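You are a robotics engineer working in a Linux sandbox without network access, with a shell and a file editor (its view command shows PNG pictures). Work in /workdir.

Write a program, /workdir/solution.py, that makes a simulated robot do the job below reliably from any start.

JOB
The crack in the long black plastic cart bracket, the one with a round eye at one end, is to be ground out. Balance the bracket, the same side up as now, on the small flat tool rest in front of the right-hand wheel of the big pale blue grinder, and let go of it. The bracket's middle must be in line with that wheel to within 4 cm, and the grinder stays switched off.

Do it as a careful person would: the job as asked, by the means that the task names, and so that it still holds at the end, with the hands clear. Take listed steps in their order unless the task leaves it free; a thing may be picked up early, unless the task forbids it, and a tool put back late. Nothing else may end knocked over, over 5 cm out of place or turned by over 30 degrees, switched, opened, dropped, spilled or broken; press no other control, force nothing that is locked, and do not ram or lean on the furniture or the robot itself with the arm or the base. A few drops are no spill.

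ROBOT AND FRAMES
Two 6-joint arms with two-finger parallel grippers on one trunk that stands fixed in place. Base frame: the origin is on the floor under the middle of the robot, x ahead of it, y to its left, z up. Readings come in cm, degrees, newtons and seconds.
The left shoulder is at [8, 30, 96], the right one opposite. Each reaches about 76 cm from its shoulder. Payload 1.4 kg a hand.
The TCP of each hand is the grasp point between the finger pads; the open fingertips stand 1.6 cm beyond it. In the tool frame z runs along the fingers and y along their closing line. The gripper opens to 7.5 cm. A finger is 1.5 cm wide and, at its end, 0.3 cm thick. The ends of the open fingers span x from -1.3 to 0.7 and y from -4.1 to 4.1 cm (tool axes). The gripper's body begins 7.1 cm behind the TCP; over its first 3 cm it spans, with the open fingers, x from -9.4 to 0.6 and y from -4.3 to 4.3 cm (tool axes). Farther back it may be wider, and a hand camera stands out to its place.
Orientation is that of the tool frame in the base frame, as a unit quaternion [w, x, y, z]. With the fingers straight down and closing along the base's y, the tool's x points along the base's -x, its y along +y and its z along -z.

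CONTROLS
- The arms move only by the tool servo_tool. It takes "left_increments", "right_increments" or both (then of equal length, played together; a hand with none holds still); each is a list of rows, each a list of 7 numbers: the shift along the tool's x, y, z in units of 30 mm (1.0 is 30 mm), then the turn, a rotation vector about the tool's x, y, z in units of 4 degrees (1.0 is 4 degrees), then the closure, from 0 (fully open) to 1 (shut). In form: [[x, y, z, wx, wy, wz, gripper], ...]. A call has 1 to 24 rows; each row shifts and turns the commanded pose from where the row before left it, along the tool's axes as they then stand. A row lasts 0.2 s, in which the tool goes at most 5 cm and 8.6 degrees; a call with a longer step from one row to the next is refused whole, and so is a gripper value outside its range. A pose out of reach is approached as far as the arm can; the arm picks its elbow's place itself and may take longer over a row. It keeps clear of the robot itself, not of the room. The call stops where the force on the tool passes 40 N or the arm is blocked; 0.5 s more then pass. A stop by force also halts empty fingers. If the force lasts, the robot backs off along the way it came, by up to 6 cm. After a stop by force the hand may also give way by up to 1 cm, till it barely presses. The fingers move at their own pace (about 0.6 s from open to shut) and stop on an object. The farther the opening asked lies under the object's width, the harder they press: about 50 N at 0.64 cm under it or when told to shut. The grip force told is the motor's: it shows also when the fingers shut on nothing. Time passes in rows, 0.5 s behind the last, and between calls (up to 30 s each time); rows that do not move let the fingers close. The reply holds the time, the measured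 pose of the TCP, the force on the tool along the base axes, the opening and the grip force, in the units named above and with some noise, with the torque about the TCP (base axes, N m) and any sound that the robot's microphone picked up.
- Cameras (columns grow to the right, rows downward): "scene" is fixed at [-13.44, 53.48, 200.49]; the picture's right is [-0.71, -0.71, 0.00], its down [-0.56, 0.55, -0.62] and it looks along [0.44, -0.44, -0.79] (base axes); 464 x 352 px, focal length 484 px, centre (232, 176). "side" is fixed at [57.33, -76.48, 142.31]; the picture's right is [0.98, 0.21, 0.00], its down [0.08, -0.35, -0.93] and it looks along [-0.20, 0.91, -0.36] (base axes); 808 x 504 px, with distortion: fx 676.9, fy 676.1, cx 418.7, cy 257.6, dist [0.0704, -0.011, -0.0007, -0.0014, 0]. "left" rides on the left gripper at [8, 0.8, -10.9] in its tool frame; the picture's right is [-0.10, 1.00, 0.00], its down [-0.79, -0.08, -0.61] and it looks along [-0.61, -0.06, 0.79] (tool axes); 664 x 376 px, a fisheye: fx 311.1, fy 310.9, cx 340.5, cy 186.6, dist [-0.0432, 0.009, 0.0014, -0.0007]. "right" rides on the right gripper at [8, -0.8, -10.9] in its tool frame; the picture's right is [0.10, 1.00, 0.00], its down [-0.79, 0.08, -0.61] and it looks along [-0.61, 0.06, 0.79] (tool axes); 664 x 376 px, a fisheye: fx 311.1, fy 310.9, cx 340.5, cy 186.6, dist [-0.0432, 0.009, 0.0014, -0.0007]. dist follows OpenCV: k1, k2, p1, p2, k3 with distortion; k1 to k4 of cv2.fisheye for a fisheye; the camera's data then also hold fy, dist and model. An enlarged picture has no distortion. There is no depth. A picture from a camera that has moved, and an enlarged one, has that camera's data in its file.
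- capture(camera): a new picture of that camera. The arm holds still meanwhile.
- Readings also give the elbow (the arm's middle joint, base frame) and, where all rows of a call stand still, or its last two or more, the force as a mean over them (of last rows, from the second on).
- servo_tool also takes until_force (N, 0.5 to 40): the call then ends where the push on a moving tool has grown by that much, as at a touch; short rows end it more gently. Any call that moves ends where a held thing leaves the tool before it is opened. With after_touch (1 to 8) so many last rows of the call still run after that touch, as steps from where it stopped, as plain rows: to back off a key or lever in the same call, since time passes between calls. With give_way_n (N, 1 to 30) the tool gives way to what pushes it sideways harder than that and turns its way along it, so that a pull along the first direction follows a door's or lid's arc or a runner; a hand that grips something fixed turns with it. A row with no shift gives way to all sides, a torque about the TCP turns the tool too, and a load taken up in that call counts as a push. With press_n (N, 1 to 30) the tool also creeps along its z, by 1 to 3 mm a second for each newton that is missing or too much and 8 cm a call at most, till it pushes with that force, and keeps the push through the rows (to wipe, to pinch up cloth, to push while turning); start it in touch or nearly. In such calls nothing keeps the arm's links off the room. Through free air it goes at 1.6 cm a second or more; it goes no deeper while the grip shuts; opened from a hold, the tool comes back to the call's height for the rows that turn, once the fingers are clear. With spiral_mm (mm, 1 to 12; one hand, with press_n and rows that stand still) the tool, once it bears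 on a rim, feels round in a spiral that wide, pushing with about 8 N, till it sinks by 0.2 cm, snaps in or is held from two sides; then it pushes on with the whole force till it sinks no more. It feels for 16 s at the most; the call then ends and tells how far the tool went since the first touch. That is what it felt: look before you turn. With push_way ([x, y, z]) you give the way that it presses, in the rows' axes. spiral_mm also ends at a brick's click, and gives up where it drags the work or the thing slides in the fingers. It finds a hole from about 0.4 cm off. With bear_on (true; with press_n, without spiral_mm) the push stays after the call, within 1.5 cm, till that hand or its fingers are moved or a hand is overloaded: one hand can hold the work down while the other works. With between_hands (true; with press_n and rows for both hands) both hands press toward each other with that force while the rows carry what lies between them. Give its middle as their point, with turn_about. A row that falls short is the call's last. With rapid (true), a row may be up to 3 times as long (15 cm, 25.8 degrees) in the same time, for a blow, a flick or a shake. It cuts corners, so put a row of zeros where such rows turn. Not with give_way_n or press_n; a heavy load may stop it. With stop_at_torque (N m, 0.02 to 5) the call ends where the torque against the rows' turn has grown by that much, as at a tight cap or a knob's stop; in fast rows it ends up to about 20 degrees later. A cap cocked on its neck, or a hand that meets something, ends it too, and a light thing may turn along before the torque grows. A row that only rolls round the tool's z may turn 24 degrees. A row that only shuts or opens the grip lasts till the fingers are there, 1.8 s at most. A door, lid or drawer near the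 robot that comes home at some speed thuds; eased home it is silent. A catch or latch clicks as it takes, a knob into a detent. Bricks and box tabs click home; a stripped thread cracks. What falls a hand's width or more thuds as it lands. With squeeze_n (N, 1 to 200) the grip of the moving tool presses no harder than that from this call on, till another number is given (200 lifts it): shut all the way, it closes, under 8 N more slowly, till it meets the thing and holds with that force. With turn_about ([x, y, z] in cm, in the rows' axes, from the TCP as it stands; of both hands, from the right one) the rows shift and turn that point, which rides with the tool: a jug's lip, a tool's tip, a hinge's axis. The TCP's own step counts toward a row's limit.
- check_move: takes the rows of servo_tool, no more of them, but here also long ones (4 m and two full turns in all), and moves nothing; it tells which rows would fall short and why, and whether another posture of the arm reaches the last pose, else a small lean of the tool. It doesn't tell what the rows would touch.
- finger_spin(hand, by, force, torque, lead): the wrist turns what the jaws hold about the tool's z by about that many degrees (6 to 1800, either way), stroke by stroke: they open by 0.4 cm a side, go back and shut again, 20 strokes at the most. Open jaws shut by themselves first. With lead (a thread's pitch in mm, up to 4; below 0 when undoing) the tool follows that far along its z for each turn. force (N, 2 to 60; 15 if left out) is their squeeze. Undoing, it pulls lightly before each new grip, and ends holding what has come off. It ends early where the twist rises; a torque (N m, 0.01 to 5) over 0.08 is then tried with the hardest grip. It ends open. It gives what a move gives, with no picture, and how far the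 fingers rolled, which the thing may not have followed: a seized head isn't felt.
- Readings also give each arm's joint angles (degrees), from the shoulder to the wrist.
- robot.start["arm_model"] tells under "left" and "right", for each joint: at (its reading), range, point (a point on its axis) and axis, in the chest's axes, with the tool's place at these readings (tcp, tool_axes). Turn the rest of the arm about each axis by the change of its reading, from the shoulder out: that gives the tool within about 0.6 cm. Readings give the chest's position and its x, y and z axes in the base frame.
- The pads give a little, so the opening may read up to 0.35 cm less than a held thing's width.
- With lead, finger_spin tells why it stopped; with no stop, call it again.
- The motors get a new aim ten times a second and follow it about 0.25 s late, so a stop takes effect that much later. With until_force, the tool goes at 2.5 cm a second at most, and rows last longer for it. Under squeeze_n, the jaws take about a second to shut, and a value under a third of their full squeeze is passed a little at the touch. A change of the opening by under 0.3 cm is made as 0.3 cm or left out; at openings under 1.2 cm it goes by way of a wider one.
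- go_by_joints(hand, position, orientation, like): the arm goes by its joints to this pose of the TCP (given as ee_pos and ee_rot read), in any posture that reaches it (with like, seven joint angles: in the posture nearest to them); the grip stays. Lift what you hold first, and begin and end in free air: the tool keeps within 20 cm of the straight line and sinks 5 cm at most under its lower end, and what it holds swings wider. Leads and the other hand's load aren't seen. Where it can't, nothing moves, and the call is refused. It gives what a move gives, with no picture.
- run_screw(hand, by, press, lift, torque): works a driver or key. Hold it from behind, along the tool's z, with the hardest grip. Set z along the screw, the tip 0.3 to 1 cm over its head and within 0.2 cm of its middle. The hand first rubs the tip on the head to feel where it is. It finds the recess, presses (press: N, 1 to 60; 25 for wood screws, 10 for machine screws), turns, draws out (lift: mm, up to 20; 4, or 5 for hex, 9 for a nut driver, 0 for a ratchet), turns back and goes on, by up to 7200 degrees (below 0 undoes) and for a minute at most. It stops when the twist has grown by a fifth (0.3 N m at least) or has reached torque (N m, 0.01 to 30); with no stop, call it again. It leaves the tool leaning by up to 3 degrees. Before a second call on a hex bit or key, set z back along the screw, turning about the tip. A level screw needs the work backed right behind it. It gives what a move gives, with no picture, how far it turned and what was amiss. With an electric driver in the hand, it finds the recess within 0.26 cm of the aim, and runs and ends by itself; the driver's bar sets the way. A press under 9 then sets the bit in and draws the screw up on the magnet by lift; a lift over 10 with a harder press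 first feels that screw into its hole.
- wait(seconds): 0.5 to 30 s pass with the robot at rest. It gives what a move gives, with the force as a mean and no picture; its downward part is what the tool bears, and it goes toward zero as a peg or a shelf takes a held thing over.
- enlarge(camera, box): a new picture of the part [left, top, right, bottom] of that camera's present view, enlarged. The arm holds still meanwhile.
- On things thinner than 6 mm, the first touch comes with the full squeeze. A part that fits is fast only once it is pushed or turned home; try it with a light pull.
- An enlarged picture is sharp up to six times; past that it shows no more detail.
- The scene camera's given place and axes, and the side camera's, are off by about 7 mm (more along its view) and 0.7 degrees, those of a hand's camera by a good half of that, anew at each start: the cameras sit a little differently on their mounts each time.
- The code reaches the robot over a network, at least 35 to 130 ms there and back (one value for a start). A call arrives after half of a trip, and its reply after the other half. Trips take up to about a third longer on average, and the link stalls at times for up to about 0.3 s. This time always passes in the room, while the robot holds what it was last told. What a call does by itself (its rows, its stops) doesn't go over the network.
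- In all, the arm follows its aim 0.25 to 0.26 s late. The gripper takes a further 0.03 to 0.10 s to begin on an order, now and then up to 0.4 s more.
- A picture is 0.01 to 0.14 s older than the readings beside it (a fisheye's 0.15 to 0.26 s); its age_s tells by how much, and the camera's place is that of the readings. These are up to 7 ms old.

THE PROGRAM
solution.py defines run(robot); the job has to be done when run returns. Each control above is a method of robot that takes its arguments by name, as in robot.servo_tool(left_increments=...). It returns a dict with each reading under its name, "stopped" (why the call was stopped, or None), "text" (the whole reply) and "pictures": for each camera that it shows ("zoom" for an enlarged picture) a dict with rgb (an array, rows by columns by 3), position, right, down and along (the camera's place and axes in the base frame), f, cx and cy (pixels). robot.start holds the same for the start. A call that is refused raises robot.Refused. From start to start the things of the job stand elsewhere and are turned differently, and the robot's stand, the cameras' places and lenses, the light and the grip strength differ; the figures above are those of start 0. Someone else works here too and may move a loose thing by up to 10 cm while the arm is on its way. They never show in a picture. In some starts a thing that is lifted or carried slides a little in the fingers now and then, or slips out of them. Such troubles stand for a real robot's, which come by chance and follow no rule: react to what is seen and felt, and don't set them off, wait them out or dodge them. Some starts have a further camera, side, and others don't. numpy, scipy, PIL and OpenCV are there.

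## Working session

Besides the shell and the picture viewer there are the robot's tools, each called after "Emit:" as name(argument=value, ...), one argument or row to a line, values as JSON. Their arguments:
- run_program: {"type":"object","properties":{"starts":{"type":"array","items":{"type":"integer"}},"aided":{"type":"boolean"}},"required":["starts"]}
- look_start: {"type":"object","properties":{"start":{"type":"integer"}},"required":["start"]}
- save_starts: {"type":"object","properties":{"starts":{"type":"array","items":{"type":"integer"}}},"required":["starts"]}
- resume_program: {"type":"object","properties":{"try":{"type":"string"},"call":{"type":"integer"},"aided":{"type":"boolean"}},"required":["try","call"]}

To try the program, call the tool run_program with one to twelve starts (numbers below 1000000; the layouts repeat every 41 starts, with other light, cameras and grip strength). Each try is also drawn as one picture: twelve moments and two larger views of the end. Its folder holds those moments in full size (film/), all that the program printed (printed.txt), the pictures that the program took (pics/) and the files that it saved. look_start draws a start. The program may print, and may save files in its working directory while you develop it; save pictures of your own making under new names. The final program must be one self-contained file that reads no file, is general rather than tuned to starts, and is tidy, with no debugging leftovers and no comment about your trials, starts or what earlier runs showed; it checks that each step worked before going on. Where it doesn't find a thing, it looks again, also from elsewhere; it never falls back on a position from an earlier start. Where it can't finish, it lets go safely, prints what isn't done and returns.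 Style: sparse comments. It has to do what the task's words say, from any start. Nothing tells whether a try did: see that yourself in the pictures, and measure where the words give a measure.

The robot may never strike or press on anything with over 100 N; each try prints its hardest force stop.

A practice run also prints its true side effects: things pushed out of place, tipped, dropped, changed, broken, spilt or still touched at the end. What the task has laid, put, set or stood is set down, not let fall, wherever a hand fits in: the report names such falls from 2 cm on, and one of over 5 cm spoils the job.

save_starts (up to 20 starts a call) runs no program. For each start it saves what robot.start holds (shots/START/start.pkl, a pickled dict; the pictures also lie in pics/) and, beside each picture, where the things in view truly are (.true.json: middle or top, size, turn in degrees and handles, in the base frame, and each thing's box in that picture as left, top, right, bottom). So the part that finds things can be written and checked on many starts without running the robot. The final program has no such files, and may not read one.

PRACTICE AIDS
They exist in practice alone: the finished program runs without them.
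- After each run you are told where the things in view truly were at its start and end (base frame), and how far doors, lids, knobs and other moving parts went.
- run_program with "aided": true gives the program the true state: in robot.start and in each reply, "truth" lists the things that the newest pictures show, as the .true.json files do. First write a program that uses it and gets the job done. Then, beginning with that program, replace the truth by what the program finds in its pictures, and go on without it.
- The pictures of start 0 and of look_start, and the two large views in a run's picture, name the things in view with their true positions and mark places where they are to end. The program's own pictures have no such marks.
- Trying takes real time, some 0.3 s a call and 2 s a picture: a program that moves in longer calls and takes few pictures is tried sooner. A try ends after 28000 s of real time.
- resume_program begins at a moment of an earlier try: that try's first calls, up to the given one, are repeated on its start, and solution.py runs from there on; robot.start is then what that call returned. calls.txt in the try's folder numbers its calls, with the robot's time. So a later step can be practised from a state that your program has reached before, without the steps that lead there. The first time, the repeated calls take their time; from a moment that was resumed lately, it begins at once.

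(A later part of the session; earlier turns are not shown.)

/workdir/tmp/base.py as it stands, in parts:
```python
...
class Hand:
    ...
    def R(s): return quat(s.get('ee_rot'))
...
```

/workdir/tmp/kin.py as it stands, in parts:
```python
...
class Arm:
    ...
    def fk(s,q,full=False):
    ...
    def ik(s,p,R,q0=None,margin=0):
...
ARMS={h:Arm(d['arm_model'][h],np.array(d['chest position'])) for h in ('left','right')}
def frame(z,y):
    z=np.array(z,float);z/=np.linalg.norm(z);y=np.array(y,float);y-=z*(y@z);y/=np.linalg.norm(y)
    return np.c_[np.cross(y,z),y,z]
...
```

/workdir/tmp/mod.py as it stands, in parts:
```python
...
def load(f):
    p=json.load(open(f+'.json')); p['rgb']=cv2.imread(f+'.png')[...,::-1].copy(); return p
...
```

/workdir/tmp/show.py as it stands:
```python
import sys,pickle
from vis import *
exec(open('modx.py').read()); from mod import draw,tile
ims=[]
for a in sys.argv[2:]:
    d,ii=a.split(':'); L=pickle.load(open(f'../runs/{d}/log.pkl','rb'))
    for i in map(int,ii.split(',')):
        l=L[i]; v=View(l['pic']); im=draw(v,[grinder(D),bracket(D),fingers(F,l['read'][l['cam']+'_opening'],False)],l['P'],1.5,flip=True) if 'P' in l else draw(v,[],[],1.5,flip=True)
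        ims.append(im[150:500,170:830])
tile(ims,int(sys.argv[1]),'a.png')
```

View /workdir/start0/pics/000_side.png

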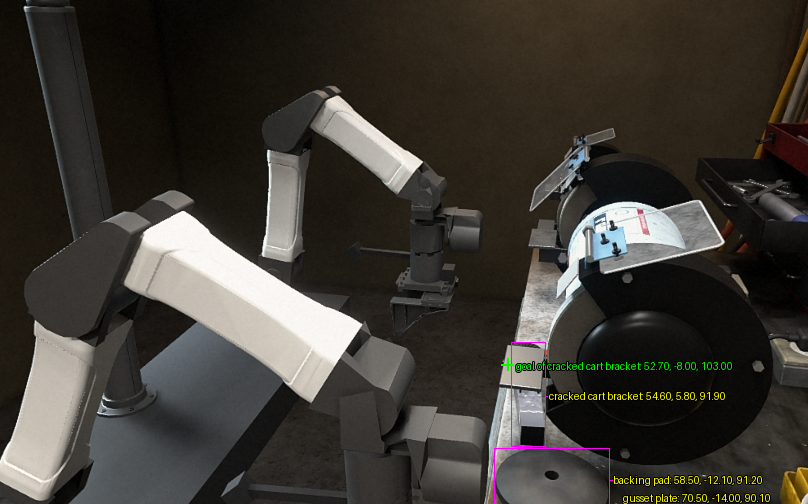

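```bash
cd /workdir/tmp; cat ../runs/009_start8/notes.txt | cut -c1-260; python3 show.py 3 009_start8:4,5,9,11,12,13; python3 -c "
import pickle
d=pickle.load(open('/workdir/shots/0/start.pkl','rb'))
print(d['arm_model'])
"; cat ../shots/0/pics/*scene.true.json | head -c 3000
```

```text
left to [ 27  30 100] err [ 0.04 -0.02 -0.36] [ 0.29  0.42 -0.3 ] F [-1.1  0.5 -2.9] q [  0.3 -22.    0.  118.3  64.1  90.3  -0.1] []
left to [ 38.    23.78 105.  ] err [-0.18  0.15  0.51] [-0.31 -0.13  0.1 ] F [1.1 0.7 2. ] q [ 16.2 -25.7   0.  122.2  29.5 103.1   9.8] []
calib [-0.16  0.02  0.45  0.08 -0.   -0.01] [0.8]
look 1 [-0.96  0.3   0.45 -2.64 -1.89 -0.78] [0.65 0.74] tip in bracket [  1.11 -16.7   15.1 ] bracket [-12.27   9.27   0.  ] [  0.     0.   -93.89] open 7.5 0.1
left to [47.33 24.36 97.24] err [ 0.14 -0.12  0.36] [-0.27 -0.52  0.28] F [-0.3 -0.7  1.7] q [ 11.4  -6.4   0.  136.3 -16.3  99.3   1.7] []
look 2 [-0.92  0.16  0.21 -2.16 -2.55 -1.1 ] [0.63 0.7 ] tip in bracket [ 0.21 -6.95  7.38] bracket [-12.21   9.27   0.  ] [  0.     0.   -93.67] open 7.5 0.0
left to [52.44 24.14 95.2 ] err [-0.29  0.17 -0.34] [0.16 0.75 0.23] F [-2.9  0.   0.5] q [  9.5   7.    0.  127.9 -19.4  97.1   0.8] []
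look 3 [-0.79  0.17  0.3  -2.13 -2.34 -1.07] [0.61 0.64] tip in bracket [-0.2  -2.37  4.63] bracket [-12.02   9.17   0.  ] [  0.     0.   -93.78] open 6.4 0.1
left to [55.18 23.92 94.51] err [ 0.04 -0.08 -0.05] [ 0.21  0.01 -0.09] F [-4.   0.3  0.1] q [  9.3  13.5   0.  121.8 -20.7  96.7   0.8] []
look 4 [-0.82  0.18  0.3  -2.07 -2.34 -1.25] [0.6  0.66] tip in bracket [0.08 0.67 4.23] bracket [-11.98   9.17   0.  ] [  0.     0.   -94.05] open 6.4 0.1
left to [55.26 23.92 93.83] err [ 0.28 -0.05  0.48] [-0.07 -0.48  0.12] F [-1.4 -0.1  2.1] q [  9.2  14.3   0.  121.8 -22.1  96.7   0.8] []
look 5 [-0.8   0.18  0.34 -2.05 -2.25 -1.26] [0.61 0.64] tip in bracket [0.04 0.97 4.11] bracket [-11.95   9.15   0.  ] [  0.     0.   -94.27] open 6.4 0.2
left to [55.28 23.94 94.06] err [ 0.17 -0.03  0.04] [-0.08 -0.45 -0.08] F [ 0.4 -1.2  1.3] q [  9.   14.3   0.  122.3 -22.5  96.1   0.8] []
look 6 [-0.78  0.21  0.33 -2.01 -2.28 -1.31] [0.6 0.7] tip in bracket [-0.03  0.85  3.92] bracket [-11.94   9.18   0.  ] [  0.     0.   -94.42] open 6.4 0.0
left to [55.31 23.9  93.85] err [-0.03  0.04  0.03] [-0.09 -0.25  0.07] F [0.4 0.3 1.8] q [  9.   14.3   0.  122.7 -22.7  96.1   0.8] []
look 7 [-0.8   0.34  0.3  -2.01 -2.31 -1.33] [0.59 0.72] tip in bracket [-0.05  0.7   3.68] bracket [-11.96   9.27   0.  ] [  0.     0.   -94.45] open 6.4 0.1
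left to [55.28 23.9  93.63] err [-0.02  0.01  0.16] [-0.03 -0.16 -0.17] F [-0.2 -0.5  2.1] q [  8.9  14.4   0.  122.8 -22.8  95.7   0.7] []
look 8 [-0.81  0.27  0.34 -1.97 -2.19 -1.34] [0.6  0.69] tip in bracket [0.01 0.68 3.62] bracket [-11.97   9.24   0.  ] [  0.     0.   -94.46] open 6.4 0.1
left to [55.28 23.92 93.54] err [-0.07 -0.01 -0.05] [-0.05  0.29 -0.2 ] F [-0.2  0.2  2.5] q [  8.9  14.6   0.  123.  -23.   95.8   0.7] []
look 9 [-0.73  0.37  0.27 -1.98 -2.58 -1.31] [0.58 0.71] tip in bracket [-0.    0.63  3.31] bracket [-11.93   9.3    0.  ] [  0.     0.   -94.41] open 6.4 0.1
left to [55.29 23.9  93.24] err [-0.02 -0.05  0.24] [-0.06 -0.33  0.02] F [-3.1  0.8  1.6] q [  9.1  14.8   0.  123.  -23.3  96.2   1. ] []
look 10 [-0.76  0.37  0.29 -2.02 -2.49 -1.19] [0.58 0.72] tip in bracket [-0.07  0.7   3.3 ] bracket [-11.93   9.24   0.  ] [  0.     0.   -94.38] open 6.4 0.0
left to [55.27 23.78 93.23] err [ 0.22 -0.03  0.21] [-0.27 -0.92  0.09] F [-1.3  0.7  2.9] q [  9.2  15.3   0.  123.  -24.4  96.2   0.9] []
look 11 [-0.7   0.4   0.21 -2.07 -2.89 -1.16] [0.59 0.73] tip in bracket [-0.06  0.96  3.28] bracket [-11.91   9.22   0.  ] [  0.     0.   -94.32] open 6.4 0.0
look 12 [-0.92  0.27  0.05 -2.52 -2.77 -0.9 ] [0.64 0.66] tip in bracket [-0.05  1.12  3.76] bracket [-11.99   9.16  -0.15] [ -0.39  -0.3  -94.55] open 0.0 45.1
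left to [55.32 23.7  95.4 ] err [-0.15  0.16 -1.4 ] [0.3  1.64 0.05] F [ 0.3  0.4 -2.1] q [  9.1  13.9   0.  122.7 -22.1  96.2   0.9] []
look 13 [-0.94  0.21 -0.04 -2.5  -2.8  -0.78] [0.65 0.63] tip in bracket [-0.11  0.45  3.86] bracket [-12.13   9.15  -0.25] [ -2.13  -0.29 -94.08] open 0.0 45.3
left to [55.17 23.86 96.  ] err [-0.47  0.08 -0.84] [ 0.26  1.65 -0.1 ] F [ 0.4  1.4 -2.7] q [  9.1  11.8   0.  120.7 -16.4  96.1   0.9] []
look 14 [-0.97 -0.11 -0.52 -2.8  -3.97  0.  ] [0.64 0.55] tip in bracket [-0.23  0.79  4.7 ] bracket [-12.67   8.97  -0.18] [  2.04   0.25 -90.87] open 0.0 45.8
look 15 [-0.98 -0.07 -0.52 -2.8  -3.99 -0.02] [0.64 0.69] tip in bracket [-0.14  0.05  4.9 ] bracket [-11.81   9.    -0.25] [  3.01  -0.09 -93.87] open 0.0 45.4
left to [54.74 23.88 92.27] err [ 0.36 -0.04  1.7 ] [-0.37 -1.8   0.04] F [0.1 0.5 2.3] q [  9.1  13.9   0.  123.2 -22.9  96.2   0.9] []
look 16 [-0.68 -0.32 -0.49 -3.04 -4.4   0.01] [0.62 0.38] tip in bracket [ 0.06 -0.11  4.05] bracket [-10.79   8.72  -0.49] [  6.94  -2.34 -96.53] open 0.0 45.5
{'left': {'at': [0.31, 7.94, 0.0, 118.28, 53.59, 90.21, -0.26], 'range': [[-148.0, 173.0], [-88.0, 118.0], [0.0, 0.0], [2.0, 175.0], [-88.0, 88.0], [2.0, 178.0], [-118.0, 118.0]], 'point': [[6.0, 30.0, -4.09], [8.0, 29.99, 0.0], [8.0, 29.99, 0.0], [11.65, 29.97, 26.15], [34.96, 29.84, 16.51], [38.93, 29.82, 9.12], [34.99, 29.86, 5.58]], 'axis': [[0.0, 0.0, -1.0], [0.0054, 1.0, 0.0], [0.0, 0.0, 0.0], [0.0054, 1.0, 0.0], [0.0054, 1.0, 0.0], [1.0, -0.0054, 0.0034], [-0.0034, -0.0036, 1.0]], 'slides': [False, False, False, False, False, False, False], 'tcp': [30.64, 29.95, -7.53], 'tool_axes': [[-0.9999, 0.01, -0.0034], [0.01, 0.9999, 0.0037], [0.0034, 0.0036, -1.0]]}, 'right': {'at': [-0.28, 26.78, 0.0, 93.36, 59.92, 90.37, -0.27], 'range':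 [[-148.0, 173.0], [-88.0, 118.0], [0.0, 0.0], [2.0, 175.0], [-88.0, 88.0], [2.0, 178.0], [-118.0, 118.0]], 'point': [[6.0, -30.0, -4.09], [8.0, -30.01, 0.0], [8.0, -30.01, 0.0], [19.9, -30.06, 23.57], [44.1, -30.18, 16.46], [48.04, -30.2, 9.05], [44.08, -30.21, 5.53]], 'axis': [[0.0, 0.0, 1.0], [0.0048, 1.0, 0.0], [0.0, 0.0, 0.0], [0.0048, 1.0, 0.0], [0.0048, 1.0, 0.0], [-1.0, 0.0048, 0.001], [-0.001, -0.0064, -1.0]], 'slides': [False, False, False, False, False, False, False], 'tcp': [39.67, -30.29, -7.57], 'tool_axes': [[-1.0, 0.0002, 0.001], [0.0002, 1.0, -0.0064], [-0.001, -0.0064, -1.0]]}}
{"time_s": 0.0, "things": [{"name": "cracked cart bracket", "centre": [54.6, 5.8, 91.9], "size": [20.2, 4.8, 3.8], "yaw": -83.0, "tilt": 0, "foot_top_z": [90.0, 93.8], "box": [155, 160, 210, 215]}, {"name": "drill bit", "centre": [54.8, -28.1, 90.2], "size": [5.0, 0.4, 0.4], "yaw": 6.0, "tilt": 0, "foot_top_z": [90.0, 90.4]}, {"name": "drill bit", "centre": [55.0, -28.7, 90.2], "size": [5.2, 0.4, 0.4], "yaw": 6.0, "tilt": 0, "foot_top_z": [90.0, 90.4]}, {"name": "drill bit", "centre": [55.1, -29.4, 90.2], "size": [5.4, 0.4, 0.4], "yaw": 6.0, "tilt": 0, "foot_top_z": [90.0, 90.4]}, {"name": "drill bit", "centre": [55.2, -30.0, 90.2], "size": [5.6, 0.4, 0.4], "yaw": 6.0, "tilt": 0, "foot_top_z": [90.0, 90.4]}, {"name": "drill bit", "centre": [55.3, -30.7, 90.2], "size": [5.8, 0.4, 0.4], "yaw": 6.0, "tilt": 0, "foot_top_z": [90.0, 90.4]}, {"name": "drill bit", "centre": [55.4, -31.4, 90.2], "size": [6.0, 0.4, 0.4], "yaw": 6.0, "tilt": 0, "foot_top_z": [90.0, 90.4]}, {"name": "drill bit", "centre": [55.6, -32.0, 90.2], "size": [6.2, 0.4, 0.4], "yaw": 6.0, "tilt": 0, "foot_top_z": [90.0, 90.4]}, {"name": "plastic offcut", "centre": [61.0, -31.9, 90.2], "size": [4.6, 1.9, 0.4], "yaw":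 -122.0, "tilt": 0, "foot_top_z": [90.0, 90.4], "box": [250, 110, 264, 115]}, {"name": "backing pad", "centre": [58.5, -12.1, 91.2], "size": [12.4, 12.4, 2.4], "yaw": -90.0, "tilt": 0, "foot_top_z": [90.0, 92.4], "box": [198, 134, 240, 164]}, {"name": "hex nut", "centre": [66.1, -30.2, 90.9], "size": [2.2, 1.9, 1.0], "yaw": 17.0, "tilt": 0, "foot_top_z": [90.4, 91.4], "box": [239, 102, 246, 109]}, {"name": "shallow tin", "centre": [67.0, -29.4, 91.5], "size": [8.4, 8.4, 3.0], "yaw": -90.0, "tilt": 0, "foot_top_z": [90.0, 93.0], "box": [226, 92, 251, 116]}, {"name": "tap wrench", "centre": [63.7, -43.8, 91.9], "size": [12.0, 3.6, 3.8], "yaw": -60.0, "tilt": 0, "foot_top_z": [90.0, 93.8], "box": [270, 73, 280, 91]}, {"name": "big grinder switch", "centre": [57.3, 12.5, 94.2], "handles": [[56.7, 12.5, 93.9]], "moves": "turns", "axis": [0.0, 1.0, 0.0], "pivot": [58.4, 12.5, 94.7], "now": -25.0, "shut_open": [-25.0, 25.0], "box": [153, 185, 162, 194]}, {"name": "brass cap", "centre": [72.4, -23.9, 90.4], "size": [4.4, 4.4, 0.8], "yaw": -90.0, "tilt": 0, "foot_top_z": [90.0, 90.8], "box": [210, 101, 222, 112]}, {"name": "gusset plate", "centre": [70.5, -14.0, 90.1], "size": [6.0, 6.0, 0.3], "yaw": -50.0, "tilt": 0, "foot_top_z": [90.0, 90.3]}]}
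```

View /workdir/tmp/a.png

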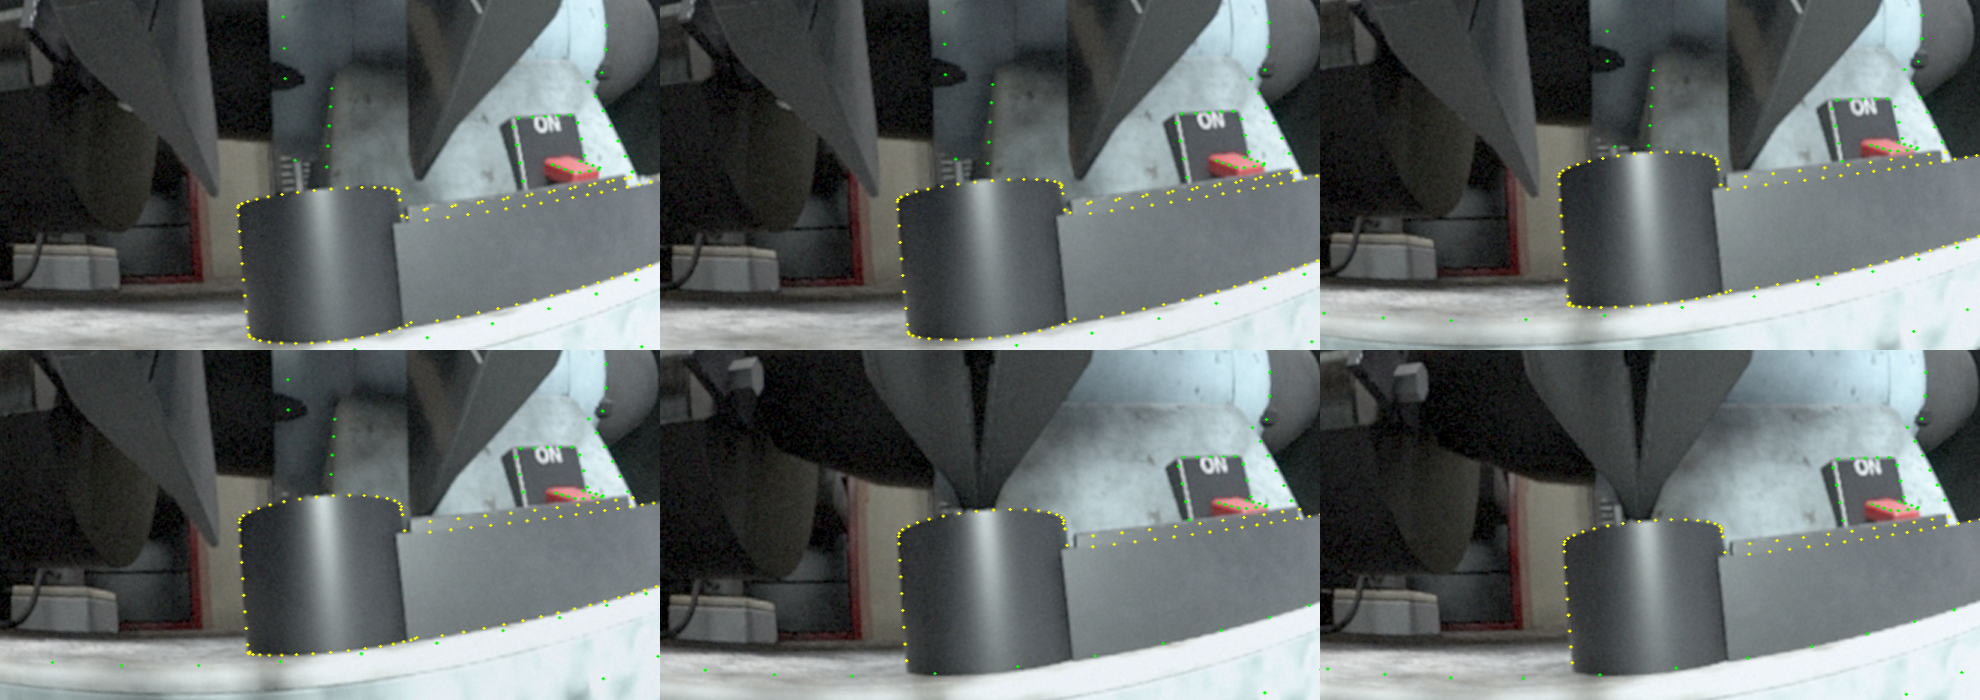

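```bash
cd /workdir/tmp; python3 kin.py > o.txt; python3 - <<'E'
L=open('o.txt').read().split('\n')
blocks=[L[i:i+10] for i in range(0,120,10)]
for i in range(0,12,4):
    for r in zip(*blocks[i:i+4]): print(''.join(x[:42].ljust(44) for x in r))
E
cat list.py; python3 list.py | head -45
```

```text
left [59, 8, 91.6] tool y sign 1  rows: le  left [59, 8, 91.6] tool y sign -1  rows: l  left [54, 8, 91.6] tool y sign 1  rows: le  left [54, 8, 91.6] tool y sign -1  rows: l  
 -60  . # # # # # # # # # # # # # #          -60  # # # # # # # # # # # # # # #          -60  # # # # # # # # # # # # # # #          -60  # # # # # # # # # # # # # # #         
 -45  . . # # # # # # # # # # # # #          -45  . # # # # # # # # # # # # # #          -45  # # # # # # # # # # # # # # #          -45  # # # # # # # # # # # # # # #         
 -30  . . . # # # # # # # # # # # #          -30  . # # # # # # # # # # # # # #          -30  # # # # # # # # # # # # # # #          -30  # # # # # # # # # # # # # # #         
 -15  . . . . # # # # # # # # # # #          -15  . . # # # # # # # # # # # # #          -15  . . # # # # # # # # # # # # #          -15  # # # # # # # # # # # # # # #         
   0  . . . . . # # # # # # # # # #            0  . . . # # # # # # # # # # # #            0  . . . # # # # # # # # # # # #            0  . # # # # # # # # # # # # # #         
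  15  . . . . . . . # # # # # # # #           15  . . . . . # # # # # # # # # #           15  . . . . . # # # # # # # # # #           15  . . . . . . . . . . # # # # #         
  30  . . . . . . . . . . # # # # #           30  . . . . . . . . . . . . . . #           30  . . . . . . . . # # # # # # #           30  . . . . . . . . . . . . . . .         
  45  . . . . . . . . . . . . . . .           45  . . . . . . . . . . . . . . .           45  . . . . . . . . . . . . . . .           45  . . . . . . . . . . . . . . .         
  60  . . . . . . . . . . . . . . .           60  . . . . . . . . . . . . . . .           60  . . . . . . . . . . . . . . .           60  . . . . . . . . . . . . . . .         
right [59, 8, 91.6] tool y sign 1  rows: l  right [59, 8, 91.6] tool y sign -1  rows:   left [57.7, -12, 102.5] tool y sign 1  row  left [57.7, -12, 102.5] tool y sign -1  ro  
 -60  . . . . . . . . . . . . . . .          -60  . . . . . . . . . . . . . . .          -60  . . . . . . # # # # # # # # #          -60  . . . . . . . . . # # # # # #         
 -45  . . . . . . . . . . . . . . .          -45  . . . . . . . . . . . . . . .          -45  . . . . . . . . # # # # # # #          -45  . . . . . . . . # # # # # # #         
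 -30  . . . . . . . . . . . . . . .          -30  . . . . . . . . . . . . . . .          -30  . . . . . . . . . . # # # # #          -30  . . . . . . . . # # # # # # #         
 -15  . . . . . . . . . . . . . . .          -15  . . . . . . . . . . . . . . .          -15  . . . . . . . . . . . . # # #          -15  . . . . . . . . . . # # # # #         
   0  . . . . . . . . . . . # # # #            0  . . . . . . . . . . . . # # #            0  . . . . . . . . . . . . . . .            0  . . . . . . . . . . . . . # #         
  15  . . . . . . . . # # # # # # #           15  . . . . . . . . . # # # # # #           15  . . . . . . . . . . . . . . .           15  . . . . . . . . . . . . . . .         
  30  . . . . . . # # # # # # # # #           30  . . . . . . # # # # # # # # #           30  . . . . . . . . . . . . . . .           30  . . . . . . . . . . . . . . .         
  45  . . . . . . # # # # # # # # #           45  . . . . # # # # # # # # # # #           45  . . . . . . . . . . . . . . .           45  . . . . . . . . . . . . . . .         
  60  . . . . . . . # # # # # # # #           60  . . # # # # # # # # # # # # #           60  . . . . . . . . . . . . . . .           60  . . . . . . . . . . . . . . .         
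right [57.7, -7, 102.5] tool y sign 1  row  right [57.7, -7, 102.5] tool y sign -1  ro  right [52.7, -7, 102.5] tool y sign 1  row  right [52.7, -7, 102.5] tool y sign -1  ro  
 -60  . . . . . . . . . . . . . . .          -60  . . . . . . . . . . . . . . .          -60  . . . . . . . . . . . . . . .          -60  . . . . . . . . . . . . . . .         
 -45  . . . . . . . . . . . . . . .          -45  . . . . . . . . . . . . . . .          -45  . . . . . . . . . . . . . . .          -45  . . . . . . . . . . . . . . .         
 -30  . . . . . . . . . . . . . . .          -30  . . . . . . . . . . . . . # #          -30  . . . . . . . . . . . . . . .          -30  . . . . . . . . . . . # # # #         
 -15  . . . . . . . . . # # # # # #          -15  . . . . . . . . . . # # # # #          -15  . . . . . . . . . . . . # # #          -15  . . . . . . . . # # # # # # #         
   0  . . . . . . # # # # # # # # #            0  . . . . . . . . # # # # # # #            0  . . . . # # # # # # # # # # #            0  . . . . . . # # # # # # # # #         
  15  . . . . # # # # # # # # # # #           15  . . . . . . # # # # # # # # #           15  . . . # # # # # # # # # # # #           15  . . . . # # # # # # # # # # #         
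  30  . . . # # # # # # # # # # # #           30  . . . . . # # # # # # # # # #           30  . # # # # # # # # # # # # # #           30  . . . # # # # # # # # # # # #         
  45  . . . # # # # # # # # # # # #           45  . . . . # # # # # # # # # # #           45  # # # # # # # # # # # # # # #           45  . # # # # # # # # # # # # # #         
  60  . . # . # # # # # # # # # # #           60  . . # # # # # # # # # # # # #           60  # # # # # # # # # # # # # # #           60  # # # # # # # # # # # # # # #         
import pickle,json,glob,numpy as np
for s in range(60):
    try: d=pickle.load(open(f'shots/{s}/start.pkl','rb'))
    except: continue
    T={}
    for f in glob.glob(f'shots/{s}/pics/*.true.json'):
        for t in json.load(open(f))['things']: T[t['name']]=t
    b=T.get('cracked cart bracket'); sw=T.get('big grinder switch'); p=T.get('backing pad')
    sc=d['pictures']['scene']
    print(s,b and (b['centre'],b['size'],b['yaw']), 'sw',sw and (sw['pivot'],sw['axis']),'pad',p and p['centre'], 'side' in d['pictures'], sc['position'],sc['f'],sc['rgb'].shape, d['left_ee_pos'],d['right_ee_pos'],d['chest position'])
```

```bash
cd /workdir; python3 tmp/list.py | cut -c1-150 | head -42; python3 - <<'E'
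import cv2,numpy as np,pickle
d=pickle.load(open('shots/0/start.pkl','rb'))
im=d['pictures']['side']['rgb'][150:350,320:520,::-1]
im=(255*(im/255)**0.5).astype('uint8')
cv2.imwrite('tmp/a.png',cv2.resize(im,None,fx=4,fy=4,interpolation=cv2.INTER_CUBIC))
E
```

```text
0 ([54.6, 5.8, 91.9], [20.2, 4.8, 3.8], -83.0) sw ([58.4, 12.5, 94.7], [0.0, 1.0, 0.0]) pad [58.5, -12.1, 91.2] True [-13.44  53.48 200.49] 483.6 (352
1 ([48.7, 15.0, 91.9], [20.2, 4.8, 3.8], 89.0) sw ([53.4, 12.5, 94.7], [0.0, 1.0, 0.0]) pad [53.5, -12.1, 91.2] True [ 11.2  -40.99 177.59] 483.6 (352
2 ([58.4, 9.1, 91.9], [20.2, 4.8, 3.8], -90.0) sw ([63.4, 12.5, 94.7], [0.0, 1.0, 0.0]) pad [63.5, -12.1, 91.2] True [ 10.51 -59.55 154.84] 377.6 (352
3 ([49.7, 6.6, 91.9], [20.2, 4.8, 3.8], 92.0) sw ([53.4, 12.5, 94.7], [0.0, 1.0, 0.0]) pad [53.5, -12.1, 91.2] True [ 11.92  51.   170.11] 355.5 (352,
4 ([58.8, 12.6, 91.9], [20.2, 4.8, 3.8], 92.0) sw ([63.4, 12.5, 94.7], [0.0, 1.0, 0.0]) pad [63.5, -12.1, 91.2] True [ -1.44 -55.17 202.33] 483.6 (352
5 ([54.9, 4.3, 91.9], [20.2, 4.8, 3.8], 89.0) sw None pad [58.5, -17.1, 91.2] True [ -4.16 -47.44 161.69] 438.0 (352, 464, 3) [30.49, 30.13, 88.55] [3
6 ([49.0, 7.6, 91.9], [20.2, 4.8, 3.8], -93.0) sw ([53.4, 12.5, 94.7], [0.0, 1.0, 0.0]) pad [53.5, -12.1, 91.2] True [ 13.46  44.88 175.49] 365.6 (352
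7 ([54.6, 22.4, 91.9], [20.2, 4.8, 3.8], 86.0) sw ([58.4, 17.5, 94.7], [0.0, 1.0, 0.0]) pad [58.5, -7.1, 91.2] True [ 15.69 -94.61 173.79] 483.6 (352,
8 ([54.2, 16.1, 91.9], [20.2, 4.8, 3.8], -94.0) sw ([58.4, 12.5, 94.7], [0.0, 1.0, 0.0]) pad [58.5, -12.1, 91.2] True [  0.61  55.67 206.59] 483.6 (35
9 ([55.3, 5.9, 91.9], [20.2, 4.8, 3.8], 88.0) sw ([58.4, 12.5, 94.7], [0.0, 1.0, 0.0]) pad [58.5, -12.1, 91.2] True [ 21.9   56.82 168.48] 483.6 (352,
10 ([54.6, 21.1, 91.9], [20.2, 4.8, 3.8], 84.0) sw ([58.4, 17.5, 94.7], [0.0, 1.0, 0.0]) pad None True [ 19.34 -63.16 157.61] 373.5 (352, 464, 3) [39.
11 ([59.0, 10.2, 91.9], [20.2, 4.8, 3.8], 85.0) sw ([63.4, 12.5, 94.7], [0.0, 1.0, 0.0]) pad [63.5, -12.1, 91.2] True [  2.34 -61.85 200.11] 483.6 (35
12 ([54.5, 10.2, 91.9], [20.2, 4.8, 3.8], 93.0) sw ([58.4, 12.5, 94.7], [0.0, 1.0, 0.0]) pad [58.5, -12.1, 91.2] True [ 20.15  48.8  175.05] 356.2 (35
13 ([49.6, 4.8, 91.9], [20.2, 4.8, 3.8], -87.0) sw None pad [53.5, -17.1, 91.2] True [ 11.85 -53.46 168.45] 455.9 (352, 464, 3) [30.5, 29.98, 88.44] [
14 ([54.5, 14.0, 91.9], [20.2, 4.8, 3.8], 89.0) sw ([58.4, 17.5, 94.7], [0.0, 1.0, 0.0]) pad [58.5, -7.1, 91.2] True [  8.49 -60.68 154.49] 375.1 (352
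15 ([59.0, 6.2, 91.9], [20.2, 4.8, 3.8], -94.0) sw ([63.4, 7.5, 94.7], [0.0, 1.0, 0.0]) pad [63.5, -17.1, 91.2] True [ 11.6   41.01 172.87] 483.6 (352
16 ([49.1, 12.3, 91.9], [20.2, 4.8, 3.8], -89.0) sw ([53.4, 17.5, 94.7], [0.0, 1.0, 0.0]) pad None True [ 19.65 -43.95 177.48] 426.2 (352, 464, 3) [30
17 ([59.6, 8.3, 91.9], [20.2, 4.8, 3.8], -87.0) sw ([63.4, 12.5, 94.7], [0.0, 1.0, 0.0]) pad [63.5, -12.1, 91.2] True [ 21.69 -65.03 153.98] 374.8 (35
18 ([48.5, 6.4, 91.9], [20.2, 4.8, 3.8], -91.0) sw ([53.4, 12.5, 94.7], [0.0, 1.0, 0.0]) pad [53.5, -12.1, 91.2] True [-14.99 -60.53 197.02] 483.6 (35
19 ([53.9, 9.1, 91.9], [20.2, 4.8, 3.8], 89.0) sw ([58.4, 12.5, 94.7], [0.0, 1.0, 0.0]) pad [58.5, -12.1, 91.2] True [-12.08  58.63 198.24] 483.6 (352
20 ([54.0, 12.4, 91.9], [20.2, 4.8, 3.8], -94.0) sw ([58.4, 17.5, 94.7], [0.0, 1.0, 0.0]) pad [58.5, -7.1, 91.2] True [ 52.96  47.4  177.03] 467.7 (35
21 ([49.0, 13.1, 91.9], [20.2, 4.8, 3.8], -90.0) sw ([53.4, 17.5, 94.7], [0.0, 1.0, 0.0]) pad [53.5, -7.1, 91.2] True [ -4.11 -69.41 196.15] 483.6 (35
22 ([59.0, 8.1, 91.9], [20.2, 4.8, 3.8], -90.0) sw ([63.4, 12.5, 94.7], [0.0, 1.0, 0.0]) pad [63.5, -12.1, 91.2] True [ 10.13 -86.92 180.84] 483.6 (35
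23 ([49.0, 8.1, 91.9], [20.2, 4.8, 3.8], -90.0) sw None pad [53.5, -12.1, 91.2] True [ 13.03 -54.29 167.98] 437.7 (352, 464, 3) [30.73, 30.19, 88.55] 
24 ([54.0, 3.1, 91.9], [20.2, 4.8, 3.8], -90.0) sw None pad [58.5, -17.1, 91.2] True [-11.49  54.03 201.75] 483.6 (352, 464, 3) [30.49, 30.02, 88.51] 
25 ([54.0, 8.1, 91.9], [20.2, 4.8, 3.8], -90.0) sw ([58.4, 12.5, 94.7], [0.0, 1.0, 0.0]) pad [58.5, -12.1, 91.2] True [  0.38 116.32 210.03] 483.6 (35
26 ([49.0, 13.1, 91.9], [20.2, 4.8, 3.8], -90.0) sw ([53.4, 17.5, 94.7], [0.0, 1.0, 0.0]) pad [53.5, -7.1, 91.2] True [  7.26 -94.02 174.5 ] 483.6 (35
27 ([59.0, 8.1, 91.9], [20.2, 4.8, 3.8], -90.0) sw ([63.4, 12.5, 94.7], [0.0, 1.0, 0.0]) pad [63.5, -12.1, 91.2] True [ 22.15 -53.82 167.95] 408.7 (35
28 ([49.0, 8.1, 91.9], [20.2, 4.8, 3.8], -90.0) sw None pad [53.5, -12.1, 91.2] True [ 38.64  70.32 152.83] 455.4 (352, 464, 3) [30.31, 29.8, 89.01] [
29 ([54.0, 3.1, 91.9], [20.2, 4.8, 3.8], -90.0) sw None pad [58.5, -17.1, 91.2] True [ 11.92  81.   192.01] 483.6 (352, 464, 3) [30.53, 30.01, 88.53] 
30 ([54.0, 8.1, 91.9], [20.2, 4.8, 3.8], -90.0) sw ([58.4, 12.5, 94.7], [0.0, 1.0, 0.0]) pad [58.5, -12.1, 91.2] True [-15.49  53.61 199.74] 483.6 (35
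31 ([59.0, 8.1, 91.9], [20.2, 4.8, 3.8], -90.0) sw ([63.4, 12.5, 94.7], [0.0, 1.0, 0.0]) pad [63.5, -12.1, 91.2] True [ 10.91 -51.42 164.12] 396.3 (35
32 ([49.0, 8.1, 91.9], [20.2, 4.8, 3.8], -90.0) sw ([53.4, 12.5, 94.7], [0.0, 1.0, 0.0]) pad [53.5, -12.1, 91.2] True [-11.01 -52.25 203.83] 483.6 (35
33 ([54.0, 3.1, 91.9], [20.2, 4.8, 3.8], -90.0) sw ([58.4, 7.5, 94.7], [0.0, 1.0, 0.0]) pad [58.5, -17.1, 91.2] True [  8.76  59.52 158.78] 335.3 (352
34 ([54.0, 8.1, 91.9], [20.2, 4.8, 3.8], -90.0) sw ([58.4, 12.5, 94.7], [0.0, 1.0, 0.0]) pad [58.5, -12.1, 91.2] True [ 12.74  95.06 175.27] 483.6 (35
35 ([54.0, 3.1, 91.9], [20.2, 4.8, 3.8], -90.0) sw None pad [58.5, -17.1, 91.2] True [ 14.13 -61.11 160.47] 421.4 (352, 464, 3) [30.71, 30.21, 88.47] 
36 ([54.0, 8.1, 91.9], [20.2, 4.8, 3.8], -90.0) sw ([58.4, 12.5, 94.7], [0.0, 1.0, 0.0]) pad [58.5, -12.1, 91.2] True [ 12.8   49.22 171.63] 350.7 (35
37 ([54.0, 8.1, 91.9], [20.2, 4.8, 3.8], -90.0) sw ([58.4, 12.5, 94.7], [0.0, 1.0, 0.0]) pad [58.5, -12.1, 91.2] True [  6.09  57.25 159.48] 343.8 (35
38 ([54.0, 8.1, 91.9], [20.2, 4.8, 3.8], -90.0) sw None pad [58.5, -12.1, 91.2] True [ 17.09 -50.74 172.16] 433.7 (352, 464, 3) [30.52, 30.25, 88.44] 
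39 ([54.0, 8.1, 91.9], [20.2, 4.8, 3.8], -90.0) sw ([58.4, 12.5, 94.7], [0.0, 1.0, 0.0]) pad [58.5, -12.1, 91.2] True [ 18.43  43.43 178.11] 361.8 (35
40 ([54.0, 8.1, 91.9], [20.2, 4.8, 3.8], -90.0) sw ([58.4, 12.5, 94.7], [0.0, 1.0, 0.0]) pad [58.5, -12.1, 91.2] True [ -7.63 -81.97 180.63] 483.6 (35
41 ([54.6, 5.8, 91.9], [20.2, 4.8, 3.8], -83.0) sw ([58.4, 12.5, 94.7], [0.0, 1.0, 0.0]) pad [58.5, -12.1, 91.2] True [  9.1   50.43 168.28] 347.8 (35
```

View /workdir/tmp/a.png

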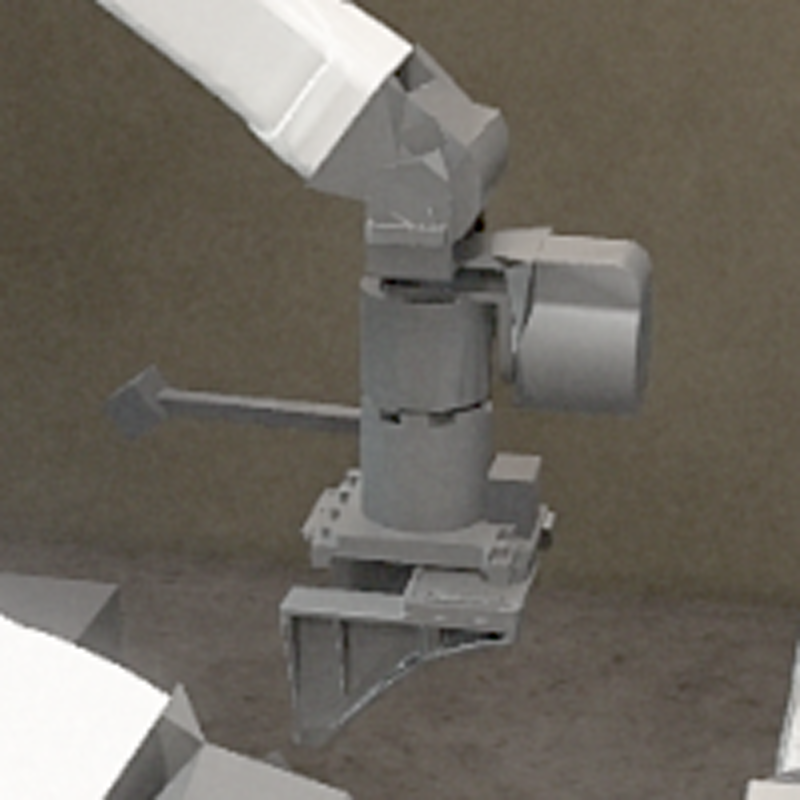

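```bash
cd /workdir/tmp; cat > col.py <<'E'
from kin import *
np.set_printoptions(precision=1,suppress=True,linewidth=220)
def box(P,lo,hi):
    q=np.maximum(np.array(lo)-P,P-np.array(hi)); return np.linalg.norm(np.maximum(q,0),axis=1)+np.minimum(q.max(1),0)
def drum(P,y0,y1,r,cx=0,cz=16.2):
    q=np.c_[np.hypot(P[:,0]-cx,P[:,2]-cz)-r,np.maximum(y0-P[:,1],P[:,1]-y1)]; return np.linalg.norm(np.maximum(q,0),axis=1)+np.minimum(q.max(1),0)
def scene(P):
    d={'bench':box(P,[-15.7,-80,-3.6],[40,80,0]),'pipe':drum(P,-40,40,.7,-17.2,-2.2),'motor':drum(P,-10.5,10.5,8.5),'cone':drum(P,-20,20,6.3),
    'rguard':np.maximum(drum(P,-25.3,-19.7,11.7),-box(P,[-20,-30,13.3],[-7.5,-15,23])),'rwheel':drum(P,-24.5,-20.5,10.1),'lguard':drum(P,19.7,25.3,11.7),'rrest':box(P,[-14.8,-27.05,12.8],[-10.2,-18,13.3]),
    'lrest':box(P,[-14.8,18,12.8],[-10.2,27.6,13.3]),'lshield':box(P,[-14.3,16.5,20.6],[-7,28.5,28]),'plate':box(P,[-9.7,-11,0],[9,11,.8]),'ped':box(P,[-7.9,-9,0],[9,9,9]),
    'switch':np.minimum(box(P,[-8.7,-4,2.2],[-6,0,7]),box(P,[-10.9,-2.9,3.3],[-8,-1.1,5])),
    'pad':np.maximum(np.hypot(P[:,0]+8.5,P[:,1]+26.6)-6.2,P[:,2]-2.4)}
    return d
def grid(xs,ys,zs): return np.array([[x,y,z] for x in xs for y in ys for z in zs],float)
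L=np.linspace
def ring(c,u,v,r,n=12): return np.array([c+r*(np.cos(a)*u+np.sin(a)*v) for a in np.arange(n)*2*np.pi/n])
X,Y,Z=np.eye(3)
def gripper(o):
    fin=[]
    for k in (-1,1):
        for z,t,xb in ((1.35,.2,-.66),(.4,.3,-1.6),(-1.4,.65,-2.75),(-3,1.3,-3.7),(-4.3,1.8,-6),(-5.3,2.25,-8.5),(-6.3,2.3,-8.5)):
            fin+=[[.77,k*(o/2+t),z],[xb,k*(o/2+min(t,1.5)),z],[xb,k*o/2,z],[.77,k*o/2,z]]
    fin=np.array(fin)
    return {'tip':fin[fin[:,2]>-2],'fin':fin[fin[:,2]<-2],'plate':grid(L(-9.4,.6,5),L(-4.3,4.3,5),[-7.1,-8.8]),
     'mot':np.vstack([ring(np.array([-4.4,0,z]),X,Y,2.9) for z in(-10,-13,-16,-19)]),'cam':np.r_[grid([7.3,10],[-1.9,1.9],[-10.2,-13]),grid([1,4],[0],[-12.5])]}
def cloud(hand,p,R,o,q0=None):
    A=ARMS[hand]; q,e=A.ik(p,R,q0,margin=3)
    if e>0.1: return None,q
    C={k:v@R.T+p for k,v in gripper(o).items()}
    _,_,P,ax,F=A.fk(q,True)
    u=np.cross(ax[4],R[:,2]); C['wm']=np.vstack([ring(P[4]+ax[4]*s*(1 if hand=='left' else -1),u,R[:,2],2.9) for s in (0,3,5.7)])
    w=P[3]-P[2]; w/=np.linalg.norm(w); C['arm']=np.vstack([ring(P[3]-w*s,ax[3],np.cross(w,ax[3]),3.6,8) for s in (-2,2,8,14,20)])
    return C,q
def clear(hand,pG,R,off,o,skip=()):
    G=np.array([67+off[0],14.5+off[1],90]); C,q=cloud(hand,pG+G,R,o)
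    if C is None: return -9,'reach',q
    best=(9,'')
    names=np.concatenate([[k]*len(v) for k,v in C.items()]); P=np.vstack(list(C.values()))-G
    for n,d in scene(P).items():
        if n in ('bench','rrest','plate'): d=d+np.where(names=='tip',1.0,0)
        i=d.argmin()
        if d[i]<best[0]: best=(d[i],names[i]+'/'+n)
    return *best,q
def bar(a,b,sgn): return Rot.from_euler('xy',[b,-a],degrees=True).as_matrix()@frame([0,0,-1],[sgn,0,0])
def ori(tilt,az,roll=0): return Rot.from_euler('yz',[-tilt,az],degrees=True).as_matrix()@frame([0,0,-1],[0,1,0])@Rot.from_euler('z',roll,degrees=True).as_matrix()
if __name__=='__main__':
    for hand,pG,off in (('right',[-12.8,-6.4,1.8],(5,0)),('right',[-12.8,-2,1.8],(5,0)),('right',[-12.8,-10,1.8],(5,0)),('right',[-12.8,-6.4,1.8],(0,0)),('right',[-12.8,-6.4,1.8],(-5,5)),('right',[-12.9,-22.5,15.1],(5,0)),('right',[-12.9,-26.5,15.1],(5,0)),('right',[-12.9,-22.5,15.1],(-5,-5))):
      for sgn in (1,-1):
        print(hand,pG,off,sgn,'a=',list(range(10,51,10)))
        for b in (15,30,40,50,60):
            r=[clear(hand,np.array(pG),bar(a,b,sgn),off,4.6) for a in range(10,51,10)]
            if max(x[0] for x in r)>-1: print('%3d'%b,' '.join('%4.1f %-13s'%x[:2] for x in r))
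E
python3 col.py
```

```text
right [-12.8, -6.4, 1.8] (5, 0) 1 a= [10, 20, 30, 40, 50]
 15 -9.0 reach         -9.0 reach         -9.0 reach         -9.0 reach         -0.1 tip/bench    
 30 -9.0 reach         -9.0 reach         -9.0 reach          0.0 tip/bench     -0.2 fin/bench    
 40 -9.0 reach         -9.0 reach         -0.6 fin/bench     -0.9 fin/bench     -1.5 fin/bench    
right [-12.8, -6.4, 1.8] (5, 0) -1 a= [10, 20, 30, 40, 50]
 15 -9.0 reach         -9.0 reach         -9.0 reach         -9.0 reach         -0.1 tip/bench    
 30 -9.0 reach         -9.0 reach          0.2 tip/bench      0.0 tip/bench     -0.1 tip/bench    
 40 -9.0 reach         -9.0 reach          0.2 tip/bench      0.0 tip/bench     -0.1 tip/bench    
 50 -9.0 reach          0.1 cam/bench     -0.1 cam/bench     -0.3 cam/bench     -0.4 cam/bench    
right [-12.8, -2, 1.8] (5, 0) 1 a= [10, 20, 30, 40, 50]
 15 -9.0 reach         -9.0 reach         -9.0 reach         -9.0 reach         -0.1 tip/bench    
 30 -9.0 reach         -9.0 reach         -9.0 reach         -9.0 reach         -0.2 fin/bench    
 40 -9.0 reach         -9.0 reach         -9.0 reach         -0.9 fin/bench     -1.5 fin/bench    
right [-12.8, -2, 1.8] (5, 0) -1 a= [10, 20, 30, 40, 50]
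 30 -9.0 reach         -9.0 reach         -9.0 reach          0.0 tip/bench     -0.1 tip/bench    
 40 -9.0 reach         -9.0 reach         -9.0 reach          0.0 tip/bench     -0.1 tip/bench    
 50 -9.0 reach         -9.0 reach         -0.1 cam/bench     -0.3 cam/bench     -0.4 cam/bench    
right [-12.8, -10, 1.8] (5, 0) 1 a= [10, 20, 30, 40, 50]
 15 -9.0 reach         -9.0 reach         -9.0 reach          0.1 tip/bench     -0.1 tip/bench    
 30 -9.0 reach         -0.9 wm/rwheel     -0.1 wm/rrest       0.0 tip/bench     -0.2 fin/bench    
 40 -9.0 reach         -1.5 wm/rwheel     -1.0 wm/rwheel     -0.9 fin/bench     -1.5 fin/bench    
right [-12.8, -10, 1.8] (5, 0) -1 a= [10, 20, 30, 40, 50]
 15 -9.0 reach         -9.0 reach         -9.0 reach          0.0 tip/bench     -0.1 tip/bench    
 30 -9.0 reach         -9.0 reach          0.2 tip/bench      0.0 tip/bench     -0.1 tip/bench    
 40 -9.0 reach          0.5 tip/bench      0.2 tip/bench      0.0 tip/bench     -0.1 tip/bench    
 50 -9.0 reach         -1.0 cam/pad       -0.6 cam/pad       -0.6 cam/pad       -1.0 cam/pad      
right [-12.8, -6.4, 1.8] (0, 0) 1 a= [10, 20, 30, 40, 50]
 15 -9.0 reach         -9.0 reach         -9.0 reach         -9.0 reach         -0.1 tip/bench    
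 30 -9.0 reach         -9.0 reach         -9.0 reach          0.0 tip/bench     -0.2 fin/bench    
 40 -9.0 reach         -9.0 reach         -9.0 reach         -0.9 fin/bench     -1.5 fin/bench    
right [-12.8, -6.4, 1.8] (0, 0) -1 a= [10, 20, 30, 40, 50]
 15 -9.0 reach         -9.0 reach         -9.0 reach          0.0 tip/bench     -0.1 tip/bench    
 30 -9.0 reach          0.5 tip/bench      0.2 tip/bench      0.0 tip/bench     -0.1 tip/bench    
 40 -9.0 reach          0.5 tip/bench      0.2 tip/bench      0.0 tip/bench     -0.1 tip/bench    
 50  0.2 cam/pad        0.1 cam/bench     -0.1 cam/bench     -0.3 cam/bench     -0.4 cam/bench    
right [-12.8, -6.4, 1.8] (-5, 5) 1 a= [10, 20, 30, 40, 50]
right [-12.8, -6.4, 1.8] (-5, 5) -1 a= [10, 20, 30, 40, 50]
 15 -9.0 reach         -9.0 reach         -9.0 reach          0.0 tip/bench     -0.1 tip/bench    
 30 -9.0 reach          0.5 tip/bench      0.2 tip/bench      0.0 tip/bench     -0.1 tip/bench    
 40  0.2 wm/motor       0.5 tip/bench      0.2 tip/bench      0.0 tip/bench     -0.1 tip/bench    
 50  0.2 cam/pad        0.1 cam/bench     -0.1 cam/bench     -0.3 cam/bench     -0.4 cam/bench    
right [-12.9, -22.5, 15.1] (5, 0) 1 a= [10, 20, 30, 40, 50]
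 15 -9.0 reach         -9.0 reach         -0.0 tip/rwheel    -0.0 tip/rwheel     0.1 tip/rwheel   
 30 -9.0 reach         -9.0 reach         -0.0 tip/rwheel    -0.1 tip/rwheel     0.0 tip/rwheel   
 40 -9.0 reach          0.0 tip/rwheel    -0.1 tip/rwheel    -0.0 tip/rwheel     0.1 tip/rwheel   
 50 -9.0 reach         -9.0 reach         -0.1 tip/rwheel    -0.1 tip/rwheel    -0.0 tip/rwheel   
 60 -9.0 reach         -0.0 tip/rwheel    -0.2 tip/rwheel    -0.2 tip/rwheel    -0.1 tip/rwheel   
right [-12.9, -22.5, 15.1] (5, 0) -1 a= [10, 20, 30, 40, 50]
 15 -9.0 reach         -9.0 reach         -9.0 reach         -0.1 tip/rwheel     0.0 tip/rwheel   
 30 -9.0 reach         -9.0 reach         -0.1 tip/rwheel    -0.1 tip/rwheel     0.0 tip/rwheel   
 40 -9.0 reach         -9.0 reach         -0.1 tip/rwheel    -0.1 tip/rwheel     0.0 tip/rwheel   
 50 -9.0 reach         -9.0 reach         -0.0 tip/rwheel    -0.0 tip/rwheel     0.1 tip/rwheel   
 60 -9.0 reach          0.0 tip/rwheel     0.0 tip/rwheel     0.0 tip/rwheel     0.2 tip/rwheel   
right [-12.9, -26.5, 15.1] (5, 0) 1 a= [10, 20, 30, 40, 50]
 15 -9.0 reach         -9.0 reach          0.8 tip/rrest      0.9 tip/rwheel     0.8 tip/rrest    
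 30 -9.0 reach         -9.0 reach          0.7 tip/rwheel     0.8 tip/rwheel     0.8 tip/rrest    
 40 -9.0 reach         -9.0 reach          0.7 tip/rwheel     0.8 tip/rwheel     0.8 tip/rrest    
 50 -9.0 reach          0.6 tip/rwheel     0.7 tip/rwheel     0.9 tip/rwheel     0.8 tip/rrest    
 60 -9.0 reach         -9.0 reach         -9.0 reach          1.0 tip/rwheel     0.9 tip/rrest    
right [-12.9, -26.5, 15.1] (5, 0) -1 a= [10, 20, 30, 40, 50]
 15 -9.0 reach         -9.0 reach          0.7 tip/rwheel     0.9 tip/rwheel     0.8 tip/rrest    
 30 -9.0 reach         -9.0 reach          0.8 tip/rwheel     0.8 tip/rrest      0.9 tip/rrest    
 40 -9.0 reach         -9.0 reach          0.7 tip/rwheel     0.8 tip/rrest      0.9 tip/rrest    
 50 -9.0 reach         -9.0 reach          0.7 tip/rwheel     0.8 tip/rrest      0.8 tip/rrest    
 60 -9.0 reach          0.7 tip/rwheel     0.8 tip/rwheel     0.8 tip/rrest      0.8 tip/rrest    
right [-12.9, -22.5, 15.1] (-5, -5) 1 a= [10, 20, 30, 40, 50]
 15  0.1 fin/rwheel     0.1 tip/rwheel    -0.0 tip/rwheel    -0.0 tip/rwheel     0.1 tip/rwheel   
 30  0.1 fin/rwheel     0.0 tip/rwheel    -0.0 tip/rwheel    -0.1 tip/rwheel     0.0 tip/rwheel   
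 40 -0.0 fin/rwheel     0.0 tip/rwheel    -0.1 tip/rwheel    -0.0 tip/rwheel     0.1 tip/rwheel   
 50 -0.1 fin/rwheel    -0.0 tip/rwheel    -0.1 tip/rwheel    -0.1 tip/rwheel    -0.0 tip/rwheel   
 60  0.1 fin/rrest     -0.0 tip/rwheel    -0.2 tip/rwheel    -0.2 tip/rwheel    -0.1 tip/rwheel   
right [-12.9, -22.5, 15.1] (-5, -5) -1 a= [10, 20, 30, 40, 50]
 15 -9.0 reach          0.1 tip/rwheel    -0.1 tip/rwheel    -0.1 tip/rwheel     0.0 tip/rwheel   
 30  0.0 tip/rwheel     0.1 tip/rwheel    -0.1 tip/rwheel    -0.1 tip/rwheel     0.0 tip/rwheel   
 40 -0.0 tip/rwheel     0.1 tip/rwheel    -0.1 tip/rwheel    -0.1 tip/rwheel     0.0 tip/rwheel   
 50 -0.0 tip/rwheel     0.1 tip/rwheel    -0.0 tip/rwheel    -0.0 tip/rwheel     0.1 tip/rwheel   
 60 -0.1 tip/rwheel     0.0 tip/rwheel     0.0 tip/rwheel     0.0 tip/rwheel     0.2 tip/rwheel   
```

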